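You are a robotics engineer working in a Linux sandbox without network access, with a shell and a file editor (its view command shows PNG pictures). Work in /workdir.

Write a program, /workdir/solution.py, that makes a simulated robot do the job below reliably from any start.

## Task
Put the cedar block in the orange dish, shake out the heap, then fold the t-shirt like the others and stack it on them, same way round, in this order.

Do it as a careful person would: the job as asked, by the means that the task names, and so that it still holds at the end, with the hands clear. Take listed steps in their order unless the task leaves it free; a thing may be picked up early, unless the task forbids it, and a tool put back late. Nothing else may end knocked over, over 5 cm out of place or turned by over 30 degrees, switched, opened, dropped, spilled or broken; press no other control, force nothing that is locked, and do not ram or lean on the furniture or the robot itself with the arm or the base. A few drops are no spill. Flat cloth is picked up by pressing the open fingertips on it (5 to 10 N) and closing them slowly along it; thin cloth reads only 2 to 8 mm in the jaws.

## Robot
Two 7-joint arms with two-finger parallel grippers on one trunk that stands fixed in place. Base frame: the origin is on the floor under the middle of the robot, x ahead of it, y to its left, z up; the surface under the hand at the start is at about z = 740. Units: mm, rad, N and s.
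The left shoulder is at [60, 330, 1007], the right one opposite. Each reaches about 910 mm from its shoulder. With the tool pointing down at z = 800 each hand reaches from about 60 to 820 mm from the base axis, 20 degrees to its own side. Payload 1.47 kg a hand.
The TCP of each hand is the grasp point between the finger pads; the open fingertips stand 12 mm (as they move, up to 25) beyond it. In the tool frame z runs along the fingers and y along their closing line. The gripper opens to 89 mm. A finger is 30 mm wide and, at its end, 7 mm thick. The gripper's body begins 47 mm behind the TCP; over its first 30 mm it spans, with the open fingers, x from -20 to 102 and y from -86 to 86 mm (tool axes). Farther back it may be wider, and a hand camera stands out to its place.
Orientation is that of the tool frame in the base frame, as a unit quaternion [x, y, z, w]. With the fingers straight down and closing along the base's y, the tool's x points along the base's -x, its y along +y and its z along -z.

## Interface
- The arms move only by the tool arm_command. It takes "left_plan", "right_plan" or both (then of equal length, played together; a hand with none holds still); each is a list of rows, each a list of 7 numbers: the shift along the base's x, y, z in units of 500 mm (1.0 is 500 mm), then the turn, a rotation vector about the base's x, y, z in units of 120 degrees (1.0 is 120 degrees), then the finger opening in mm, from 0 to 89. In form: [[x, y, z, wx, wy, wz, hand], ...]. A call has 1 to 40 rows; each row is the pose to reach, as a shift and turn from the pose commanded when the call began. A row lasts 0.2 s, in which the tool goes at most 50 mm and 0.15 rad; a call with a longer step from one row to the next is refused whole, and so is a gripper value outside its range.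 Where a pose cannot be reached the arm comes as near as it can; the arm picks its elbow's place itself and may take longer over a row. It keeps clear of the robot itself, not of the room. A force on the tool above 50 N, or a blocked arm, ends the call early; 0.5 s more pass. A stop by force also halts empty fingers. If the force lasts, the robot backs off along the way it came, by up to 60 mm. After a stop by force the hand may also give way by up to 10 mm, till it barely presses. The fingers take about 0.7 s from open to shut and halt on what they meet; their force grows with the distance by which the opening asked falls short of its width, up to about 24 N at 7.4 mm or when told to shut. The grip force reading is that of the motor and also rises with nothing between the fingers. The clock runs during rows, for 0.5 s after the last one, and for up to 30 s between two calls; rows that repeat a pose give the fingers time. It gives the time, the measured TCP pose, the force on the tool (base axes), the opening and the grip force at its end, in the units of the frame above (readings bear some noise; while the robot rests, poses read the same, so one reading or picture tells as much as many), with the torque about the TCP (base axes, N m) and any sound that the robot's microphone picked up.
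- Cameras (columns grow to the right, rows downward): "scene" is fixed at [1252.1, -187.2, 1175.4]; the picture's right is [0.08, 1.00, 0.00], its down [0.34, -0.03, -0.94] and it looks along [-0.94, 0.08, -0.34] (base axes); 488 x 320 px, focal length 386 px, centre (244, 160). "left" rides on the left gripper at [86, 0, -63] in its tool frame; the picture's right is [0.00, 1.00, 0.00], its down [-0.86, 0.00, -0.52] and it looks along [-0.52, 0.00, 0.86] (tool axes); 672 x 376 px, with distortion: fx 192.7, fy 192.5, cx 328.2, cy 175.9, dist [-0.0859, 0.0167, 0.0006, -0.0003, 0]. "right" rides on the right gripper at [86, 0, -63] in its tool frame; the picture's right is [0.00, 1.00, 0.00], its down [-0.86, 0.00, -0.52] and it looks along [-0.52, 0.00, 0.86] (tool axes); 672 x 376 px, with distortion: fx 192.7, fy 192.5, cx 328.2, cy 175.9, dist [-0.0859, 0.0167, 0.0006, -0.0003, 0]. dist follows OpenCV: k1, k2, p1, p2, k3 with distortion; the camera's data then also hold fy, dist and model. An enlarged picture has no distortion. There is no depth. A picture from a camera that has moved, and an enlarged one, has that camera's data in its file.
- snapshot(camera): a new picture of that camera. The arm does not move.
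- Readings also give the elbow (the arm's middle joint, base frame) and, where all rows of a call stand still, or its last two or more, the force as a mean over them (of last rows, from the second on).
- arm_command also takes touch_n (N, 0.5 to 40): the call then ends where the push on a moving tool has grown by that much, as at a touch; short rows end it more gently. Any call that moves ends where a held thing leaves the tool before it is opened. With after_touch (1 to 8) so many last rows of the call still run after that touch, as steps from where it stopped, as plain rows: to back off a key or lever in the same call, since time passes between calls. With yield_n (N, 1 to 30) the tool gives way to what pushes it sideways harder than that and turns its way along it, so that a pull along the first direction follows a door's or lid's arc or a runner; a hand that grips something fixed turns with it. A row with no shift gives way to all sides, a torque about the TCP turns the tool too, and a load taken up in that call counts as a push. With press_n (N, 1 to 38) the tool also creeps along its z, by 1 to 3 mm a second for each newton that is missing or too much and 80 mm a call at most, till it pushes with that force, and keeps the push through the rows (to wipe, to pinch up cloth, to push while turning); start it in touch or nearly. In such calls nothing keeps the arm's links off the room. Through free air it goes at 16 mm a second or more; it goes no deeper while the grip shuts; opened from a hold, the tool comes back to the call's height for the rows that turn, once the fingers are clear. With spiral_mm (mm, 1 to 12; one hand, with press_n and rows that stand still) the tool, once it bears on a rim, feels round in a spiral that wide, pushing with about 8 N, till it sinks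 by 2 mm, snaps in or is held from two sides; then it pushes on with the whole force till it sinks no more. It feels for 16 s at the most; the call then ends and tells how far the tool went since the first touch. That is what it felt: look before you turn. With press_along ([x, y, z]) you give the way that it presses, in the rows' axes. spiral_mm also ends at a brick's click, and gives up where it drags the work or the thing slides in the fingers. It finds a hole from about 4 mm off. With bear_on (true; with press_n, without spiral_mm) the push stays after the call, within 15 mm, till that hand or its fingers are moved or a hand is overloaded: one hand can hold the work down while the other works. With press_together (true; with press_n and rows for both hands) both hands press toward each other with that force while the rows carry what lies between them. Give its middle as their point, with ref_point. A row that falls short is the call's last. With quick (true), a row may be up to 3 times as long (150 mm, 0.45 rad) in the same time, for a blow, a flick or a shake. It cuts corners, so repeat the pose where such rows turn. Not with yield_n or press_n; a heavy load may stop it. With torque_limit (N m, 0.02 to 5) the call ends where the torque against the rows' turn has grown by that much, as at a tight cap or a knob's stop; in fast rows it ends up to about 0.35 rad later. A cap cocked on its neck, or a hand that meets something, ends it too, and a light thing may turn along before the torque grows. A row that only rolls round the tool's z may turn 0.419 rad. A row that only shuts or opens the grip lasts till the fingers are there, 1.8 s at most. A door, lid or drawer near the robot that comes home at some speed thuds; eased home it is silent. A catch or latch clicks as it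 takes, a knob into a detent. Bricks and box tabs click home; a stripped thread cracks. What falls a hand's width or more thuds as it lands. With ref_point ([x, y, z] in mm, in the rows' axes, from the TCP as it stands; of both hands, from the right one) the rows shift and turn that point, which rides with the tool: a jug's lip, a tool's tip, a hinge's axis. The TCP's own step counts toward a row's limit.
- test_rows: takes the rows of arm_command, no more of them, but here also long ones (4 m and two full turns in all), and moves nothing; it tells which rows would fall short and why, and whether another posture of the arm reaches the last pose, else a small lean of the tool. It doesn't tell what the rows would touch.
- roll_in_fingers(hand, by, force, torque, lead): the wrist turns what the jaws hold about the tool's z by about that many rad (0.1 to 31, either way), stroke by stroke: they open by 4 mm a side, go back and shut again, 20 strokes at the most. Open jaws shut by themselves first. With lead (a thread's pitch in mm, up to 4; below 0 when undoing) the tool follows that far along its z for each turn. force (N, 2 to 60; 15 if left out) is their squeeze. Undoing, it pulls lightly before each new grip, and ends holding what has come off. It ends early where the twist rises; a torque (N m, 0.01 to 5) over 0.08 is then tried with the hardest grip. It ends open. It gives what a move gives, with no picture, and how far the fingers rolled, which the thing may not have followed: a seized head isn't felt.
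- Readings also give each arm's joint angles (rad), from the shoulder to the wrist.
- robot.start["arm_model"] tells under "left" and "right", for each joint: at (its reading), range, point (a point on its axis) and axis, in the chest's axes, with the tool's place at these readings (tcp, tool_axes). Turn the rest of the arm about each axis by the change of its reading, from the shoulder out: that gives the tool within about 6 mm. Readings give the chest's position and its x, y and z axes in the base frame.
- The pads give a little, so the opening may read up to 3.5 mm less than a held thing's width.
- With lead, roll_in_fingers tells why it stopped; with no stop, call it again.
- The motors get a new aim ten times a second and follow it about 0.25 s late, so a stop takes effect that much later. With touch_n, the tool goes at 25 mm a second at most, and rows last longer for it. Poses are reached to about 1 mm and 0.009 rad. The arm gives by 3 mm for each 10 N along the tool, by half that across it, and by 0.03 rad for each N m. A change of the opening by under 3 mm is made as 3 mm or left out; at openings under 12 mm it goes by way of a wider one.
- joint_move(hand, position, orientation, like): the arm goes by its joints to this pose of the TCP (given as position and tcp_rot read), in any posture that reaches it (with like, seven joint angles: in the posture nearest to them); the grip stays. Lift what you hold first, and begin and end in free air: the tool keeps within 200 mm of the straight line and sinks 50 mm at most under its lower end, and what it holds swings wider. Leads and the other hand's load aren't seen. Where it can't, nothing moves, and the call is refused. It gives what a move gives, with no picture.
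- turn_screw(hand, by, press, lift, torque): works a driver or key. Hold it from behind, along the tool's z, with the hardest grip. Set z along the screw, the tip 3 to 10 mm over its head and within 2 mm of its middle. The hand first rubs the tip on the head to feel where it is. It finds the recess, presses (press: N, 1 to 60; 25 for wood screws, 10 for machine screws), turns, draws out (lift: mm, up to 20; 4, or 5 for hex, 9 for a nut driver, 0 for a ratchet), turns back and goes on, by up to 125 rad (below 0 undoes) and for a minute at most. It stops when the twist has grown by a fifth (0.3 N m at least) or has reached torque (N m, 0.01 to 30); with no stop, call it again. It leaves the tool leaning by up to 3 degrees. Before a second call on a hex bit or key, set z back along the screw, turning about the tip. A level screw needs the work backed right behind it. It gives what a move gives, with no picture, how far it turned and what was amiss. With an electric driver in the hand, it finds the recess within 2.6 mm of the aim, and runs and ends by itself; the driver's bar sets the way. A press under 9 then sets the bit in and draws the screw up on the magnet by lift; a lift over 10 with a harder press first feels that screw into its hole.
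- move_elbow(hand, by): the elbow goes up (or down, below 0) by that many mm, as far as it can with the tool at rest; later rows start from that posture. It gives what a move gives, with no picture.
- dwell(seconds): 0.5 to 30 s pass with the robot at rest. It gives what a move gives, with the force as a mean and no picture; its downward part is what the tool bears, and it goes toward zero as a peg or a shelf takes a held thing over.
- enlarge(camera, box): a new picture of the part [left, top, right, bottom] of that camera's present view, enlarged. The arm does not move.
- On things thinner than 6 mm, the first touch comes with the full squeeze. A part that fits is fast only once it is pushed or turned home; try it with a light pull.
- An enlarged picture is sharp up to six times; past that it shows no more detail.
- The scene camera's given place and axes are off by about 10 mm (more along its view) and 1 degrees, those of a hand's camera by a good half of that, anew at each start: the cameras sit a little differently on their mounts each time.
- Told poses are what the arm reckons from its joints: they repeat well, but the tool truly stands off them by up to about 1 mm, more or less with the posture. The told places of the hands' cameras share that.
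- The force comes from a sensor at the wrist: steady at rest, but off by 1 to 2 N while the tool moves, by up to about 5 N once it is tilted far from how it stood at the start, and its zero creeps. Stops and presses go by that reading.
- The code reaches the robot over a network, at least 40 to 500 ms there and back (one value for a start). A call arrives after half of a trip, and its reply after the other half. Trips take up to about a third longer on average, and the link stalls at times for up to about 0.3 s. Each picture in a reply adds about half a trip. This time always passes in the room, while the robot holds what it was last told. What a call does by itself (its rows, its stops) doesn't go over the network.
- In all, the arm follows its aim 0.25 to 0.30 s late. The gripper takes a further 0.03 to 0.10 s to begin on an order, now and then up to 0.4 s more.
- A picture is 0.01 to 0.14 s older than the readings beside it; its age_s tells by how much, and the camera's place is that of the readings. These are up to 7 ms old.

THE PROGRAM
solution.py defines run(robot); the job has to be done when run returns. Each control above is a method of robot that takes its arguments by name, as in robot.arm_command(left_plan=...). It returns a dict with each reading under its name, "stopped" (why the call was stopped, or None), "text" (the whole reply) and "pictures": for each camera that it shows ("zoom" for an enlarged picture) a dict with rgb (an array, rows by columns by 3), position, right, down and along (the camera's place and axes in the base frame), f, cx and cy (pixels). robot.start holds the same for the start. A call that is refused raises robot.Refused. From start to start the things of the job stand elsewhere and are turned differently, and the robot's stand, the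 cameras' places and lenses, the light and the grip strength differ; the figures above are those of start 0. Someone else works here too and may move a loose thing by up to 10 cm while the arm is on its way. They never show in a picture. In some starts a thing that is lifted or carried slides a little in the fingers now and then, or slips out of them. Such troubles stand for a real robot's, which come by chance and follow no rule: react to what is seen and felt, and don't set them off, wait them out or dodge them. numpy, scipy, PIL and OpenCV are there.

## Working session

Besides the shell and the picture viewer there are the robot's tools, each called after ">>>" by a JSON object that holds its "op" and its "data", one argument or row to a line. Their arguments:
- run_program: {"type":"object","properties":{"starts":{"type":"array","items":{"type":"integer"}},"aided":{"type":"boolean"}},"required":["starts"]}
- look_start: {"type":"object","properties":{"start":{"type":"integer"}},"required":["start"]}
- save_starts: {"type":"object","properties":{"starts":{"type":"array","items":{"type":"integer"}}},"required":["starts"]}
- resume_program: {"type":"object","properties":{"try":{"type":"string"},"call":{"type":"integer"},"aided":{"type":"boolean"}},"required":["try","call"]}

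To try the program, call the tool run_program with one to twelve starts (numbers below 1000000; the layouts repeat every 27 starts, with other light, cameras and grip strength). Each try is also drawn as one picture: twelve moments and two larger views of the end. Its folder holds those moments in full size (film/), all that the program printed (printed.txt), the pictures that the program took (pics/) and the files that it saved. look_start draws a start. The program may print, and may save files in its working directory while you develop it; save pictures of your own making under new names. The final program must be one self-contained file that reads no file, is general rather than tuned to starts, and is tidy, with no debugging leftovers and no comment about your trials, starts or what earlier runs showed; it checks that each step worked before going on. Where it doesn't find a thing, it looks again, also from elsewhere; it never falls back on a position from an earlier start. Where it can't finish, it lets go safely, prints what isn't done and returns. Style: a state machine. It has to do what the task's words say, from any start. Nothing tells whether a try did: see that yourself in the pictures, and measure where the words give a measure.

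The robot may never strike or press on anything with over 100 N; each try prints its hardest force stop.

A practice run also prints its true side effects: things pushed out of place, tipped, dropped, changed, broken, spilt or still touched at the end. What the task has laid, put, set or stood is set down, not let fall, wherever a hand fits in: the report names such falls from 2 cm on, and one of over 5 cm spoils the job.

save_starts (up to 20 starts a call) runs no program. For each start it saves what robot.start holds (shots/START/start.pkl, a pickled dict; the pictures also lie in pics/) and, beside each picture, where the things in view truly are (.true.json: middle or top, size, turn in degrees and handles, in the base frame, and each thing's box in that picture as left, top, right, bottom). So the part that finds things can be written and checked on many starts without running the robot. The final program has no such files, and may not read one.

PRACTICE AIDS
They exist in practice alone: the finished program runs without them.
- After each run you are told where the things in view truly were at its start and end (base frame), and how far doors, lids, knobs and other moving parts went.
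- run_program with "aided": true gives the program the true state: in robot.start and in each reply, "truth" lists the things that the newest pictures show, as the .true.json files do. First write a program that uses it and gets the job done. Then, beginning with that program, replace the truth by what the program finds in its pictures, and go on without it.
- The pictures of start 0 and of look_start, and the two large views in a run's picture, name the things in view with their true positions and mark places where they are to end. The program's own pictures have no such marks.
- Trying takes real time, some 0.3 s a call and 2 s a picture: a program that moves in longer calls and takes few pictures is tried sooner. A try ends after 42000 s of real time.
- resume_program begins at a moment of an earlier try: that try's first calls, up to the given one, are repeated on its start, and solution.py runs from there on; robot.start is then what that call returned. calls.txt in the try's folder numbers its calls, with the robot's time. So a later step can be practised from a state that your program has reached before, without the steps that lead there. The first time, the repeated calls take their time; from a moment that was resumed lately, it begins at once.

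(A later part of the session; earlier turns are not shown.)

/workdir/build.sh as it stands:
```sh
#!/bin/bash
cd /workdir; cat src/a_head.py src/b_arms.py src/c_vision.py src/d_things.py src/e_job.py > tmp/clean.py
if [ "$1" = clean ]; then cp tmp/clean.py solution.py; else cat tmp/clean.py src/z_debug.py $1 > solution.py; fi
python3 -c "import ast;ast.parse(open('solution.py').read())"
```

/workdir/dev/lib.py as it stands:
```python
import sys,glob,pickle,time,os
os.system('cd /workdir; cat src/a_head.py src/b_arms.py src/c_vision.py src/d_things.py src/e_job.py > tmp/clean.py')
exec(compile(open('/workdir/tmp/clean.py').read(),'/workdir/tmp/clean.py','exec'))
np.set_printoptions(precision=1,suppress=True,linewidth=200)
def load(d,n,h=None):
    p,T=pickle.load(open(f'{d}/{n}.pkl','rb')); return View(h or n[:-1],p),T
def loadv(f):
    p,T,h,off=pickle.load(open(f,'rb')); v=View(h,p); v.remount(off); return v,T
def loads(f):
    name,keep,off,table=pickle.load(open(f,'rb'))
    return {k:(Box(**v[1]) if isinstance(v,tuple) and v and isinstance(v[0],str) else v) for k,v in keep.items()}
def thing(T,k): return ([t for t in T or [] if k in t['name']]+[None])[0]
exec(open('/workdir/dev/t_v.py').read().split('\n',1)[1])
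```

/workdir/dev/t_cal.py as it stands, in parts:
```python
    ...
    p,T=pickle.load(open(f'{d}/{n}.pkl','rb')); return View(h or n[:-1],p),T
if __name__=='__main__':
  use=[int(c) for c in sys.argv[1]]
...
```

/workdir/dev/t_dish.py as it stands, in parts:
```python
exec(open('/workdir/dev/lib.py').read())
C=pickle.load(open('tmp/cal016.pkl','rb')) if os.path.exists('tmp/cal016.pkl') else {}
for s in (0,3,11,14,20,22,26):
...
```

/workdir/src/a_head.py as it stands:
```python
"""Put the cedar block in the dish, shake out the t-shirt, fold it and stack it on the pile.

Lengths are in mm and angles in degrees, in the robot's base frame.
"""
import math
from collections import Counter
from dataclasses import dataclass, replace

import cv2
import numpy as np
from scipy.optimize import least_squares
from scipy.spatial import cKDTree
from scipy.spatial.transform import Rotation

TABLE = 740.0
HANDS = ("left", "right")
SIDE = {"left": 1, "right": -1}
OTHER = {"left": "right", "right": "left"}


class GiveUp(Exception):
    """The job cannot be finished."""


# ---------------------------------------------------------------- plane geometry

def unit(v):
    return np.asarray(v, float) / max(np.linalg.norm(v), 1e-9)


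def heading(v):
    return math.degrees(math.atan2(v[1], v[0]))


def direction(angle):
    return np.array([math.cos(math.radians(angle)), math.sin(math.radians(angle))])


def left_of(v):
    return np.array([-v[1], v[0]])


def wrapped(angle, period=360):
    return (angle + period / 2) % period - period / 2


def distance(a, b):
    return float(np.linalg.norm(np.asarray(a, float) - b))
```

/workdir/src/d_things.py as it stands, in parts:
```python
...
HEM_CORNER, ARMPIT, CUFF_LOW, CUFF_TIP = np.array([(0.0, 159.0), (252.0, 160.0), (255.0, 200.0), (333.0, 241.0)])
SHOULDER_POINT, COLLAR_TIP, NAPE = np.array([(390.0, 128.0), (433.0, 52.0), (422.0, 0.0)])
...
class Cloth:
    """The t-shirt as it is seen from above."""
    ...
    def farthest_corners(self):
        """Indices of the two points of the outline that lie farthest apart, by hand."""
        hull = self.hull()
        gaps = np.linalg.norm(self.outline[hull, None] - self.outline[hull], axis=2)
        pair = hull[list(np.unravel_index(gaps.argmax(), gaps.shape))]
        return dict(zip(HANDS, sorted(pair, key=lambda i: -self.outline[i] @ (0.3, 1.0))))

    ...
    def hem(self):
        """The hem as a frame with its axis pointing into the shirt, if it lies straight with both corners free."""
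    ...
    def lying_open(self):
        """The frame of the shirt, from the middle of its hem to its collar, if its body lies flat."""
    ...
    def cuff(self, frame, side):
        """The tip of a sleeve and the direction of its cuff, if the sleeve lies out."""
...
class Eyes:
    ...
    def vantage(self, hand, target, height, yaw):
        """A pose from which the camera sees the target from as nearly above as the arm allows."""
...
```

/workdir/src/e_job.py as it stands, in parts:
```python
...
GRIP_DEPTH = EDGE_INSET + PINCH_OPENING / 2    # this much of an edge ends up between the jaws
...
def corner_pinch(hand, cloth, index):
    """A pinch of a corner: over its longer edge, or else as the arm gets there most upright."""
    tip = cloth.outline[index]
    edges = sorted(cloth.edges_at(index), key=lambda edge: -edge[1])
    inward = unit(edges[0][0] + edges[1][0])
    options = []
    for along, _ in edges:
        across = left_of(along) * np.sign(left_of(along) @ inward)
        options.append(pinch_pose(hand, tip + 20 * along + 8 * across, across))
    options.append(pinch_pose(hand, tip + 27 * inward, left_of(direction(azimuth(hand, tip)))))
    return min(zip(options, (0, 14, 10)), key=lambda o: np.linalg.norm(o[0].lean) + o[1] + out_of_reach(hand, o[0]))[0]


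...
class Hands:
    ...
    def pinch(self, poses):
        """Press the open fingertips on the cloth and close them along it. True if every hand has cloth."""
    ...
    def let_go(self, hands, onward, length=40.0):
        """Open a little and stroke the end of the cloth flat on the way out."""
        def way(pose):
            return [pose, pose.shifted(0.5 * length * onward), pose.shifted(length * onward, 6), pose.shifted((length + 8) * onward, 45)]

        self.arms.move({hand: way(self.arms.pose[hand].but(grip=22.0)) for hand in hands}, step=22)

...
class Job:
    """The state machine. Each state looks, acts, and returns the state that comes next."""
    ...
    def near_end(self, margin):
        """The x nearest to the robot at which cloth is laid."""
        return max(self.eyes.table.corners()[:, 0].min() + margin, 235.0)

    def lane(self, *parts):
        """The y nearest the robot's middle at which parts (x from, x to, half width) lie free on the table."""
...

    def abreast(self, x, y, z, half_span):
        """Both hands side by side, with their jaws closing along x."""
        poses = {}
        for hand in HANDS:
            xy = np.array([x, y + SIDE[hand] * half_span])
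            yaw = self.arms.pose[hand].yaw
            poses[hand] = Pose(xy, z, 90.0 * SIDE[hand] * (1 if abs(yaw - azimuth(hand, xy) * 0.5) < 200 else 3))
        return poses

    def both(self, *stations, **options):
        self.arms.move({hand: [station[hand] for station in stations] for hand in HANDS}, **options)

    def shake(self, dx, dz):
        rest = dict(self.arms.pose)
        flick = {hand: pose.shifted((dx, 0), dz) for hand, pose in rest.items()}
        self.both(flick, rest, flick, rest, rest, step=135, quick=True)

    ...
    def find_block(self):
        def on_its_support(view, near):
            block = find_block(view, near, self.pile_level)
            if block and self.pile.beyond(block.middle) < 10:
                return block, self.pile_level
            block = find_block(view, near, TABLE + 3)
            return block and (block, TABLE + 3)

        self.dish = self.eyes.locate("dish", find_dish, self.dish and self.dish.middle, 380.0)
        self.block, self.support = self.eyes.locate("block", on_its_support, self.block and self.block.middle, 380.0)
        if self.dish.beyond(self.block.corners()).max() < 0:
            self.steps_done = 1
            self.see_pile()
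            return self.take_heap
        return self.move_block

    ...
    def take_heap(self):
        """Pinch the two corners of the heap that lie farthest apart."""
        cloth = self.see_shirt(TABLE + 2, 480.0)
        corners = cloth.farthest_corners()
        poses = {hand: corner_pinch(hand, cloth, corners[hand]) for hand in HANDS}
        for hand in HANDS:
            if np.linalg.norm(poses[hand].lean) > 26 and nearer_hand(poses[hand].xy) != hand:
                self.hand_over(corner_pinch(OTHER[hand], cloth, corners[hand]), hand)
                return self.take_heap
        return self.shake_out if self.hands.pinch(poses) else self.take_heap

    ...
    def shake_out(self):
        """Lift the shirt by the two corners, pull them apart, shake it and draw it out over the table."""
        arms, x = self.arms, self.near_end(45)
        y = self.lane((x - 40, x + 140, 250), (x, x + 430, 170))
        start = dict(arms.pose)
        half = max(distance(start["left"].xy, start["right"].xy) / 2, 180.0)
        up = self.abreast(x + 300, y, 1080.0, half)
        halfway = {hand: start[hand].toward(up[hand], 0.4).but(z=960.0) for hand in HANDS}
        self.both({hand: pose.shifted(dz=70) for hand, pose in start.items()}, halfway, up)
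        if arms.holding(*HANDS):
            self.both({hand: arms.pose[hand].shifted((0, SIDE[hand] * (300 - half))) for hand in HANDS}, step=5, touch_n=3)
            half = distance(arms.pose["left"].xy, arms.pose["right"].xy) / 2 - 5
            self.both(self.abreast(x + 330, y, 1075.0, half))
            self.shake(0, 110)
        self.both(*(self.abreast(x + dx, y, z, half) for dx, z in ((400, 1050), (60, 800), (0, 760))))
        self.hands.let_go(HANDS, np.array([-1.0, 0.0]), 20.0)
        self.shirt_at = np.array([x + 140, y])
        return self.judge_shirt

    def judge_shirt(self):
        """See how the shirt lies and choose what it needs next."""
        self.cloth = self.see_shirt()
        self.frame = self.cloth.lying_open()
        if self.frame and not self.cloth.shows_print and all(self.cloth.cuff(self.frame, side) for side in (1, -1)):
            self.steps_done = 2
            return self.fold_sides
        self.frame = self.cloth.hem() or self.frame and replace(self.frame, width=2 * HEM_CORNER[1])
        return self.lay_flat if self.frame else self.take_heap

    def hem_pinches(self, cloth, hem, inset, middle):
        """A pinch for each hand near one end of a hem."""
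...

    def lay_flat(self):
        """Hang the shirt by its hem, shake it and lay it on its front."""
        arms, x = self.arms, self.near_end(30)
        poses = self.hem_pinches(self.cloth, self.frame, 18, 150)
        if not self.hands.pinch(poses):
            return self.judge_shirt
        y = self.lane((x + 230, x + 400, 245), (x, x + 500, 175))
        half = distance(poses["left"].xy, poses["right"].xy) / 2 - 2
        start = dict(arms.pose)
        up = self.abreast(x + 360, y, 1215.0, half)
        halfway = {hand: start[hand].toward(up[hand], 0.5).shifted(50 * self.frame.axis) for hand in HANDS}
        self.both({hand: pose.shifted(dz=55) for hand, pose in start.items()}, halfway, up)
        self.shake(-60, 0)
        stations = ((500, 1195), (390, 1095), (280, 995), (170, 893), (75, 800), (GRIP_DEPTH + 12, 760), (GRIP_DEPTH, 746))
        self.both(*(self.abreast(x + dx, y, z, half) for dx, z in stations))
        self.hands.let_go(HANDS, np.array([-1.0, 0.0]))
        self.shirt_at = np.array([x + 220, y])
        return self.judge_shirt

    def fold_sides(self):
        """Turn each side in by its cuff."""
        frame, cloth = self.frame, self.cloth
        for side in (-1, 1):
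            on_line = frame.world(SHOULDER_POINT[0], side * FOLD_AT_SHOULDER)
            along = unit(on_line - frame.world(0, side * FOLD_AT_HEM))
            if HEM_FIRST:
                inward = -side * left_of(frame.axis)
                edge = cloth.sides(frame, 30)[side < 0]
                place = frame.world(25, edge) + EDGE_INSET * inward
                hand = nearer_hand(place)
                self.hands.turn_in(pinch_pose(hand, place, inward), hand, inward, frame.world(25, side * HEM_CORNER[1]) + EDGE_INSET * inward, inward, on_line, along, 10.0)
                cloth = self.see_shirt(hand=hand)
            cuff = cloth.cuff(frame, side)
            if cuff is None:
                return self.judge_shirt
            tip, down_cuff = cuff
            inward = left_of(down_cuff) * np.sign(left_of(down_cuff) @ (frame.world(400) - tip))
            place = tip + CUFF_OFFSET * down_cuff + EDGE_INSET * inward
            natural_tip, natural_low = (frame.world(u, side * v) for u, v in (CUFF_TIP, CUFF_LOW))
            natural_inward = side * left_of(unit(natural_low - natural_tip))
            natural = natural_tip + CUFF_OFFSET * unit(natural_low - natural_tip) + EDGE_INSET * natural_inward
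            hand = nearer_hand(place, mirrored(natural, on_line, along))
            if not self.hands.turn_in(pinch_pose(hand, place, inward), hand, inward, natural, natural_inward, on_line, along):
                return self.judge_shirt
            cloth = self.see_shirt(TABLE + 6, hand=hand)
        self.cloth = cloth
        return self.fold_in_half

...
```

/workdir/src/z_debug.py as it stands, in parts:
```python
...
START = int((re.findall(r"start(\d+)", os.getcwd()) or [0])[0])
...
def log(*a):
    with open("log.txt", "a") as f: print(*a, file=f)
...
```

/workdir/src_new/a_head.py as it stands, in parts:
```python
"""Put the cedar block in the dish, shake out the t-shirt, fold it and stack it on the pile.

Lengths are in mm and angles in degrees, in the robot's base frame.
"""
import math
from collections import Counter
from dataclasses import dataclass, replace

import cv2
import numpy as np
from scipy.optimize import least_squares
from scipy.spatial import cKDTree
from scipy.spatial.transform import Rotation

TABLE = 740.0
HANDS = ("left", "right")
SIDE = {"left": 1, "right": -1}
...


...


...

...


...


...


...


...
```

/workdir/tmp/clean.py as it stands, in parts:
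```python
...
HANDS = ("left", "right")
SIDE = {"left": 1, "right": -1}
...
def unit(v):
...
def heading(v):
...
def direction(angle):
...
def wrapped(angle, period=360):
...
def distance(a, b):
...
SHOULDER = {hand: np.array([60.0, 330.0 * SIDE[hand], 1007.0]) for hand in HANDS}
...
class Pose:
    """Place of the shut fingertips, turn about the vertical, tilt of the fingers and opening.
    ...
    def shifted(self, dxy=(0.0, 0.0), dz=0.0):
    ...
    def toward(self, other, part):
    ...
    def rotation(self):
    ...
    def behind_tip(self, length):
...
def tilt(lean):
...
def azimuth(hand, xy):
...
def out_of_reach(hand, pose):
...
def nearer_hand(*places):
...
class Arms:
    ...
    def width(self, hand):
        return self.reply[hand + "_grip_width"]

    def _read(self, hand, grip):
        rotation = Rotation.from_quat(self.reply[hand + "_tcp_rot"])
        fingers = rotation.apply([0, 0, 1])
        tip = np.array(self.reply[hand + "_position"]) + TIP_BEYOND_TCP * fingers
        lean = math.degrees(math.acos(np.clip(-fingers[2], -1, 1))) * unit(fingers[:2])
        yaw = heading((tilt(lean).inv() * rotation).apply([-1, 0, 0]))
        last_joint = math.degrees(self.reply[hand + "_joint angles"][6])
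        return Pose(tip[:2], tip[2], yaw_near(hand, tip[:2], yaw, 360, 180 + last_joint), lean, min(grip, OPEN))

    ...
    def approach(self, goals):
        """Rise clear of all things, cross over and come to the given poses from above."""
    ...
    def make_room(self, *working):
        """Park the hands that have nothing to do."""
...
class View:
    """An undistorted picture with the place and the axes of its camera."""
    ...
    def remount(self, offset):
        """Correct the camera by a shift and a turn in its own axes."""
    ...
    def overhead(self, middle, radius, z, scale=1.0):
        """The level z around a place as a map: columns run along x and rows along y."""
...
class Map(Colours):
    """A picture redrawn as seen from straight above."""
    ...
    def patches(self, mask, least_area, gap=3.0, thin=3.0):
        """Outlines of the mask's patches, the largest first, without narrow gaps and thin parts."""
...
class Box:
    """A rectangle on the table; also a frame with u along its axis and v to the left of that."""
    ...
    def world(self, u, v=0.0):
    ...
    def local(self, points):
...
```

```bash
cd /workdir && cat > dev/t_syn.py <<'EOF'
exec(open('/workdir/dev/lib.py').read())
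def synth(frame):
    half=np.array([(0,0),HEM_CORNER,ARMPIT,CUFF_LOW,CUFF_TIP,SHOULDER_POINT,COLLAR_TIP,NAPE])
    poly=np.vstack([half,half[::-1]*(1,-1)])
    W=frame.world(*poly.T); org=np.array([40.,-460]); rgb=np.zeros((613,613,3),'u1'); rgb[:]=(110,135,150)
    cv2.fillPoly(rgb,[np.round((W-org)/1.5).astype('i4')],(220,130,160))
    top=Map(rgb,org,1.5); return Cloth(top,top.patches(top.shirt,8000,gap=8)[0])
for a in (0,7,-20,170):
    fr=Box(np.array([500,0.])-215*direction(a),direction(a))
    c=synth(fr); t=time.time(); f=c.lying_open(); t1=time.time(); h=c.hem()
    print(fr.middle,a,'|',f and (f.middle,round(heading(f.axis),1)),h and (h.middle,round(heading(h.axis),1),h.width),round(t1-t,2),round(time.time()-t1,2),[c.cuff(fr,s) and fr.local(c.cuff(fr,s)[0]) for s in (1,-1)])
EOF
python3 dev/t_syn.py; cat runs/008_start13/printed.txt | head -60
```

```text
[285.   0.] 0 | (array([284.8,   0.6]), -0.2) (array([286. ,   0.5]), -0.0, 318.0) 0.02 0.01 [array([332.5, 240.5]), array([ 332.5, -241. ])]
[286.6 -26.2] 7 | (array([286.5, -26.2]), 7.1) (array([287.5, -26.5]), 7.1, 317.40510392871755) 0.04 0.01 [array([332.8, 241.4]), array([ 332.6, -240.6])]
[298.   73.5] -20 | (array([297.5,  73.4]), -20.0) (array([298. ,  73.2]), -19.9, 317.4370016239443) 0.03 0.01 [array([332.1, 241.1]), array([ 333.4, -240.5])]
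[711.7 -37.3] 170 | (array([711.7, -37.5]), 170.0) (array([710.5, -38.5]), 169.6, 317.16399543453855) 0.03 0.01 [array([333.4, 241.2]), array([ 333.3, -241.6])]
[start] t=40.1 real=0 l:[400, 276, 1099, 270, 0, 0] w39.6 F[0.0, 0.1, -0.2] j7=1.916 r:[400, -218, 1100, -90, 0, 0] w39.6 F[-0.2, 0.2, 0.1] j7=-1.674 
[ 0.13400061 -0.99098125] [-0.99098125 -0.13400061]
[over] t=46.6 real=25 l:[498, 177, 792, 98, 0, 0] w39.6 F[-0.2, 0.2, -0.1] j7=-1.408 r:[535, -108, 791, -82, 0, 0] w39.6 F[-0.1, 0.5, -0.3] j7=-1.74 
[down] t=47.7 real=36 l:[497, 177, 768, 98, 0, 0] w39.6 F[0.1, 0.2, 0.0] j7=-1.438 r:[536, -107, 768, -82, 0, 0] w39.6 F[-0.1, 0.1, 0.3] j7=-1.763 
[pinch] t=51.2 real=139 l:[497, 175, 767, 97, 0, 0] w2.8 F[-1.4, -0.6, 7.5] j7=-1.449 r:[537, -107, 768, -83, 0, 0] w4.0 F[-0.9, 0.1, 6.9] j7=-1.759 
[lift] t=54.8 real=227 l:[620, 182, 1257, 90, 24, 0] w2.4 F[-0.3, 0.0, -0.5] j7=-1.398 r:[619, -101, 1256, -90, 28, 0] w3.6 F[-0.3, 0.3, 0.0] j7=-1.372 
   shirt {'own_corners': [[631.0, -121.0, 1236.0], [627.0, 196.0, 1241.0], [643.0, 240.0, 897.0], [655.0, -114.0, 896.0]], 'neck': [636.0, 36.0, 832.0], 'lies_open': 0.15, 'top_z': 1249.0}
[shake] t=57.0 real=269 l:[620, 182, 1257, 90, 24, 0] w2.4 F[0.1, -0.3, -0.1] j7=-1.438 r:[619, -101, 1256, -90, 28, 0] w3.6 F[-0.3, 0.2, -0.1] j7=-1.335 
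   shirt {'own_corners': [[632.0, -120.0, 1236.0], [627.0, 197.0, 1241.0], [657.0, 237.0, 894.0], [660.0, -128.0, 896.0]], 'neck': [658.0, 35.0, 829.0], 'lies_open': 0.14, 'top_z': 1248.0}
[fwd] t=59.2 real=307 l:[739, 182, 1201, 90, 32, 0] w2.4 F[-0.4, 0.0, -0.5] j7=-1.527 r:[740, -102, 1202, -90, 38, 0] w3.6 F[-0.2, 0.6, -0.4] j7=-1.405 
   shirt {'own_corners': [[755.0, -122.0, 1184.0], [749.0, 196.0, 1187.0], [759.0, 213.0, 837.0], [750.0, -109.0, 842.0]], 'neck': [722.0, 31.0, 776.0], 'lies_open': 0.18, 'top_z': 1195.0}
[lay] t=64.3 real=417 l:[231, 182, 771, 90, 0, 0] w2.4 F[0.0, 0.1, 0.8] j7=-0.424 r:[230, -102, 772, -90, 0, 0] w3.6 F[0.4, 0.1, 2.2] j7=-1.232 
[open] t=66.3 real=450 l:[231, 182, 771, 90, 0, 0] w45.2 F[0.2, 0.2, -0.2] j7=-0.422 r:[230, -102, 770, -90, 0, 0] w45.2 F[-0.3, 0.2, 0.0] j7=-1.23 
[up] t=69.1 real=473 l:[350, 330, 1050, 90, 0, 0] w45.2 F[0.1, -0.1, -0.4] j7=-0.937 r:[350, -331, 1051, -90, 0, 0] w45.2 F[-0.2, 0.0, -0.1] j7=-1.946 
   shirt {'own_corners': [[211.0, -105.0, 764.0], [229.0, 193.0, 755.0], [503.0, 239.0, 741.0], [532.0, -202.0, 743.0]], 'neck': [624.0, 27.0, 743.0], 'lies_open': 0.94, 'top_z': 766.0}
[view] t=70.7 real=478 l:[497, 2, 1198, 143, 17, -13] w88.8 F[-0.3, -0.8, -0.4] j7=0.012 r:[350, -330, 1050, -90, 0, 0] w45.2 F[-0.4, 0.1, -0.1] j7=-1.944 
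[] t=73.8 real=489 l:[351, 403, 1101, 143, 0, 0] w88.8 F[0.2, 0.0, 0.0] j7=-0.265 r:[350, -330, 1050, -90, 0, 0] w45.6 F[-0.3, 0.3, 0.0] j7=-1.944 
[view] t=75.6 real=493 l:[351, 402, 1102, 143, 0, 0] w88.8 F[0.0, 0.0, -0.3] j7=-0.265 r:[493, 81, 1199, -136, 16, 15] w88.8 F[-0.3, -0.1, -0.1] j7=-0.415 
```

```bash
cd /workdir && python3 - <<'EOF'
p='src/e_job.py'; s=open(p).read()
old=s[s.index("    def abreast("):s.index("    def both(")]
new='''    def abreast(self, x, y, z, half_span):
        """Both hands side by side, with their jaws closing along x."""
        return {hand: Pose(np.array([x, y + SIDE[hand] * half_span]), z, SIDE[hand] * (90.0 if abs(pose.yaw) < 180 else 270.0))
                for hand, pose in self.arms.pose.items()}

'''
s=s.replace(old,new)
s=s.replace("tip + 20 * along + 8 * across","tip + 20 * along + 5 * across")
old=s[s.index("    def lay_flat("):s.index("    def fold_sides(")]
new='''    def lay_flat(self):
        """Hang the shirt by its hem, shake it and lay it on its front."""
        arms, hem = self.arms, self.frame
        poses = self.hem_pinches(self.cloth, hem, 18, 150)
        if not self.hands.pinch(poses):
            return self.judge_shirt
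        # The side that faces the way in which the hands go comes to lie below.
        front = np.sign(hem.axis[0]) * (1 if self.cloth.shows_print else -1)
        near = self.near_end(30)
        x = near if front < 0 else near + 450
        y = self.lane((x - 315 * front - 85, x - 315 * front + 85, 245), (near, near + 500, 175))
        half = distance(poses["left"].xy, poses["right"].xy) / 2 - 2
        start = dict(arms.pose)
        up = self.abreast(near + 360, y, 1215.0, half)
        halfway = {hand: start[hand].toward(up[hand], 0.5).shifted(50 * hem.axis) for hand in HANDS}
        self.both({hand: pose.shifted(dz=55) for hand, pose in start.items()}, halfway, up)
        self.shake(-60, 0)
        stations = ((500, 1195), (390, 1095), (280, 995), (170, 893), (75, 800), (GRIP_DEPTH + 12, 760), (GRIP_DEPTH, 746))
        self.both(*(self.abreast(x - front * back, y, z, half) for back, z in stations))
        self.hands.let_go(HANDS, np.array([front, 0.0]))
        self.shirt_at = np.array([near + 220, y])
        return self.judge_shirt

'''
s=s.replace(old,new); open(p,'w').write(s)
EOF
cat > dev/mock.py <<'EOF'
exec(open('/workdir/dev/lib.py').read())
import json
class Refused(Exception): pass
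class Mock:
    Refused=Refused
    def __init__(s,n):
        s.start=pickle.load(open(f'shots/{n}/start.pkl','rb')); s.r=dict(s.start); s.rows=0; s.calls=0; s.job=None; s.state=''; s.warn={}; s.t={}
    def w(s,k,v):
        k=s.state+':'+k; s.warn[k]=max(s.warn.get(k,0),round(v))
    def joint_move(s,**k): return s.r
    def arm_command(s,**k):
        r=dict(s.r); r['stopped']=None; s.calls+=1; track={}
        for h in HANDS:
            P=k.get(h+'_plan')
            if P is None: continue
            P=np.array(P); assert 1<=len(P)<=40
            q=3 if k.get('quick') else 1
            d=np.diff(np.vstack([np.zeros(3),P[:,:3]*500]),axis=0); R=Rotation.from_rotvec(np.vstack([np.zeros(3),P[:,3:6]*math.radians(120)]))
            a=(R[1:]*R[:-1].inv()).magnitude()
            if np.linalg.norm(d,axis=1).max()>50*q: s.w('STEP',np.linalg.norm(d,axis=1).max())
            if a.max()>0.15*q: s.w('TURN',a.max()*100)
            p0=np.array(s.r[h+'_position']); R0=Rotation.from_quat(s.r[h+'_tcp_rot']); yaw=s.job.arms.pose[h].yaw; track[h]=[]
            for i,row in enumerate(P):
                pos=p0+row[:3]*500; rot=R[i+1]*R0
                f=rot.apply([0,0,1]); tip=pos+25*f
                lean=math.degrees(math.acos(np.clip(-f[2],-1,1)))*unit(f[:2]); y=heading((tilt(lean).inv()*rot).apply([-1,0,0])); yaw+=wrapped(y-yaw)
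                pose=Pose(tip[:2],tip[2],yaw,lean); track[h].append(pose)
                j=SIDE[h]*(yaw-azimuth(h,tip[:2]))
                if not 12<j<348: s.w('J7'+h[0],abs(j-180))
                if out_of_reach(h,pose)>8: s.w('reach'+h[0],out_of_reach(h,pose))
                if tip[2]<770 and np.linalg.norm(lean)>22 and s.state!='stack': s.w('lowlean'+h[0],np.linalg.norm(lean))
                if k.get('touch_n') and s.state=='move_block' and tip[2]<(782 if row[6]>50 else 748): r['stopped']='touch'; break
            r[h+'_position']=pos.tolist(); r[h+'_tcp_rot']=rot.as_quat().tolist(); r[h+'_joint angles']=[0]*6+[math.radians(j-180)]
            r[h+'_grip_width']=max(P[-1,6],3.0) if s.state!='move_block' else max(P[-1,6],37)
            n=len(P)
        for i in range(n):
            ps=[(track[h][min(i,len(track[h])-1)] if h in track else s.job.arms.pose[h]) for h in HANDS]
            pts=[np.array([p.behind_tip(l) for l in (90,180,270)]+[p.behind_tip(90)+p.rotation().apply([70,0,0])]) for p in ps]
            g=np.linalg.norm(pts[0][:,None]-pts[1],axis=2).min()
            if g<120: s.w('close',120-g)
        s.t[s.state]=s.t.get(s.state,0)+n*0.2+0.8
        s.r=r; return r
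def synth(frame,half,white=False):
    half=np.array(half); poly=np.vstack([half,half[::-1]*(1,-1)])
    W=frame.world(*poly.T); org=W.mean(axis=0)-460; rgb=np.zeros((613,613,3),'u1'); rgb[:]=(110,135,150)
    cv2.fillPoly(rgb,[np.round((W-org)/1.5).astype('i4')],(220,130,160))
    if white: cv2.circle(rgb,tuple(np.round((frame.world(150)-org)/1.5).astype(int).tolist()),25,(230,230,230),-1)
    top=Map(rgb,org,1.5); return Cloth(top,top.patches(top.shirt,8000,gap=8)[0])
FULL=[(0,0),HEM_CORNER,ARMPIT,CUFF_LOW,CUFF_TIP,SHOULDER_POINT,COLLAR_TIP,NAPE]
def truth(n):
    T={}
    for f in glob.glob(f'shots/{n}/pics/*.true.json'):
        J=json.load(open(f)); J=J if isinstance(J,list) else J.get('things',J.get('truth'))
        for t in J: T.setdefault(t['name'],t)
    return list(T.values())
def go(n,face=True):
    T=truth(n); m=Mock(n); job=Job(m); m.job=job
    ctr=lambda k:np.array(thing(T,k).get('centre') or thing(T,k).get('top'))[:2]
    pile=Box(ctr('teal'),direction(3),217,180); dish=Box(ctr('dish'),direction(88),120,90); tray=ctr('tray') if thing(T,'tray') else np.array([380.,-700])
    job.eyes.table=Box(np.array([tray[0]-180+400,tray[1]+800-650]),direction(90),1300,800)
    job.eyes.survey=job.eyes.sweep; job.eyes.picture=lambda h,b:None
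    S={'last':None,'n':0}; C=pickle.load(open('tmp/cal016.pkl','rb'))
    def locate(colour,find,near=None,height=420.0,hand=None):
        if colour=='pile': th=pile
        elif colour=='dish': th=dish
        elif colour=='block': th=(Box(dish.middle,dish.axis,70,38),743) if S['last']=='move_block' else (Box(ctr('block'),direction(thing(T,'block')['yaw']),70,38),786)
        else:
            L=S['last']
            if m.state=='take_heap':
                k=n if n in C else 0
                p,TT=pickle.load(open(f'runs/016_start{k}/heap.pkl','rb')); v=View('left',p); v.remount(C[k]['left'])
                c=lambda TT:np.array(thing(TT,'pink').get('centre') or thing(TT,'pink').get('top'))[:2]
                sh=c(T)-c(truth(k)); v.place=v.place+np.r_[sh,0]; top=v.overhead(c(T),460,742,1.5); o=top.patches(top.shirt,8000,gap=8)[0]
                if L=='take_heap':
                    i=Cloth(top,o).farthest_corners()['right']; o=o.copy(); o[i-5:i+5]+=150*unit(SHOULDER['right'][:2]-o[i])
                th=Cloth(top,o)
            elif m.state=='judge_shirt' and L=='shake_out': th=synth(Box(job.shirt_at+(150,0),direction(175)),[(0,0),HEM_CORNER,(200,170),(280,245),(300,0)],face)
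            elif m.state=='judge_shirt': th=synth(Box(job.shirt_at-(220*(1 if face else -1),0),direction(2 if face else 182)),FULL)
            elif m.state=='fold_sides':
                S['n']+=1; th=synth(job.frame,FULL if S['n']<2 else [(0,0),(0,85),(390,97),COLLAR_TIP,NAPE])
            elif m.state=='stack': th=synth(job.frame,[(210,0),(210,92),(390,97),COLLAR_TIP,NAPE])
            else: th=synth(Box(pile.world(-320),pile.axis),[(210,0),(210,92),(390,97),COLLAR_TIP,NAPE],True)
        at=th[0].middle if isinstance(th,tuple) else th.middle
        looking=hand or nearer_hand(at); job.arms.make_room(looking); job.arms.approach({looking:job.eyes.vantage(looking,at,height,180)})
        return th
    job.eyes.locate=locate
    st=job.survey; seq=[]
    while st and len(seq)<18:
        S['last']=m.state; m.state=st.__name__; seq.append(m.state); st=st()
    print(n,'lane',job.frame.middle,len(seq),m.calls,m.warn)
    return m,seq
if __name__=='__main__':
    for n in range(27):
        try: m,seq=go(n,len(sys.argv)<2)
        except Exception as e:
            import traceback; print(n,traceback.format_exc()[-500:])
    print(seq,{k:round(v) for k,v in m.t.items()})
EOF
python3 dev/mock.py 2>&1 | cut -c1-330
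```

```text
0 lane [235.2   0.4] 14 91 {'survey:J7r': 171}
1 lane [250.3  65.1] 14 91 {}
2 lane [315.2  70. ] 15 98 {'take_heap:lowleanl': 22}
3 lane [235.2  40.4] 14 91 {'survey:J7r': 176}
4 lane [346.2  65. ] 15 98 {'take_heap:lowleanl': 32, 'fold_sides:lowleanr': 25}
5 lane [235.2  30.4] 14 91 {}
6 lane [246.2  -0. ] 14 91 {'survey:J7r': 170}
7 lane [263.2  70.4] 14 91 {}
8 lane [298.2 -84.5] 14 88 {}
9 lane [350.2  20.5] 15 98 {'take_heap:lowleanl': 42}
10 lane [249.2 -74.6] 14 88 {}
11 lane [298.2 120.4] 15 96 {'take_heap:lowleanl': 22}
12 lane [266.2  -0. ] 14 91 {}
13 lane [235.2   0.4] 14 91 {}
14 Traceback (most recent call last):
  File "/workdir/dev/mock.py", line 94, in <module>
    try: m,seq=go(n,len(sys.argv)<2)
               ~~^^^^^^^^^^^^^^^^^^^
  File "/workdir/dev/mock.py", line 90, in go
    print(n,'lane',job.frame.middle,len(seq),m.calls,m.warn)
                   ^^^^^^^^^^^^^^^^
AttributeError: 'NoneType' object has no attribute 'middle'

15 lane [ 245.2 -144.6] 14 87 {}
16 lane [255.2  25. ] 15 98 {}
17 lane [312.2   0. ] 14 91 {}
18 lane [280.2  40.5] 14 91 {}
19 lane [254.2  25. ] 14 91 {}
20 lane [317.2  30.4] 15 98 {}
21 lane [284.2  -0. ] 14 91 {'survey:J7r': 174}
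22 Traceback (most recent call last):
  File "/workdir/dev/mock.py", line 94, in <module>
    try: m,seq=go(n,len(sys.argv)<2)
               ~~^^^^^^^^^^^^^^^^^^^
  File "/workdir/dev/mock.py", line 90, in go
    print(n,'lane',job.frame.middle,len(seq),m.calls,m.warn)
                   ^^^^^^^^^^^^^^^^
AttributeError: 'NoneType' object has no attribute 'middle'

23 lane [246.2  -0. ] 14 91 {'survey:J7r': 179}
24 lane [ 235.2 -159.6] 14 86 {'take_heap:lowleanl': 38}
25 lane [235.2  45.4] 14 91 {}
26 lane [346.2 160.4] 15 96 {'take_heap:lowleanl': 28, 'fold_in_half:lowleanr': 26}
['survey', 'find_block', 'move_block', 'find_block', 'take_heap', 'take_heap', 'shake_out', 'judge_shirt', 'lay_flat', 'judge_shirt', 'fold_sides', 'fold_in_half', 'stack', 'smooth', 'check'] {'survey': 27, 'find_block': 10, 'move_block': 14, 'take_heap': 26, 'shake_out': 18, 'judge_shirt': 10, 'lay_flat': 21, 'fold_sides': 28, 
```

```bash
cd /workdir && cat > dev/v1.py <<'EOF'

def setup():
    global FOLD_AT_HEM, CUFF_OFFSET, HEM_FIRST
    k = [27, 30, 31, 36, 38, 40, 41, 42, 47, 49, 51, 53].index(START)
    FOLD_AT_HEM, CUFF_OFFSET, HEM_FIRST = [(72, 35, False), (55, 35, False), (72, 62, False), (85, 35, True)][k % 4]
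    log("variant", FOLD_AT_HEM, CUFF_OFFSET, HEM_FIRST)
EOF
./build.sh dev/v1.py
```

```text
(no output)
```

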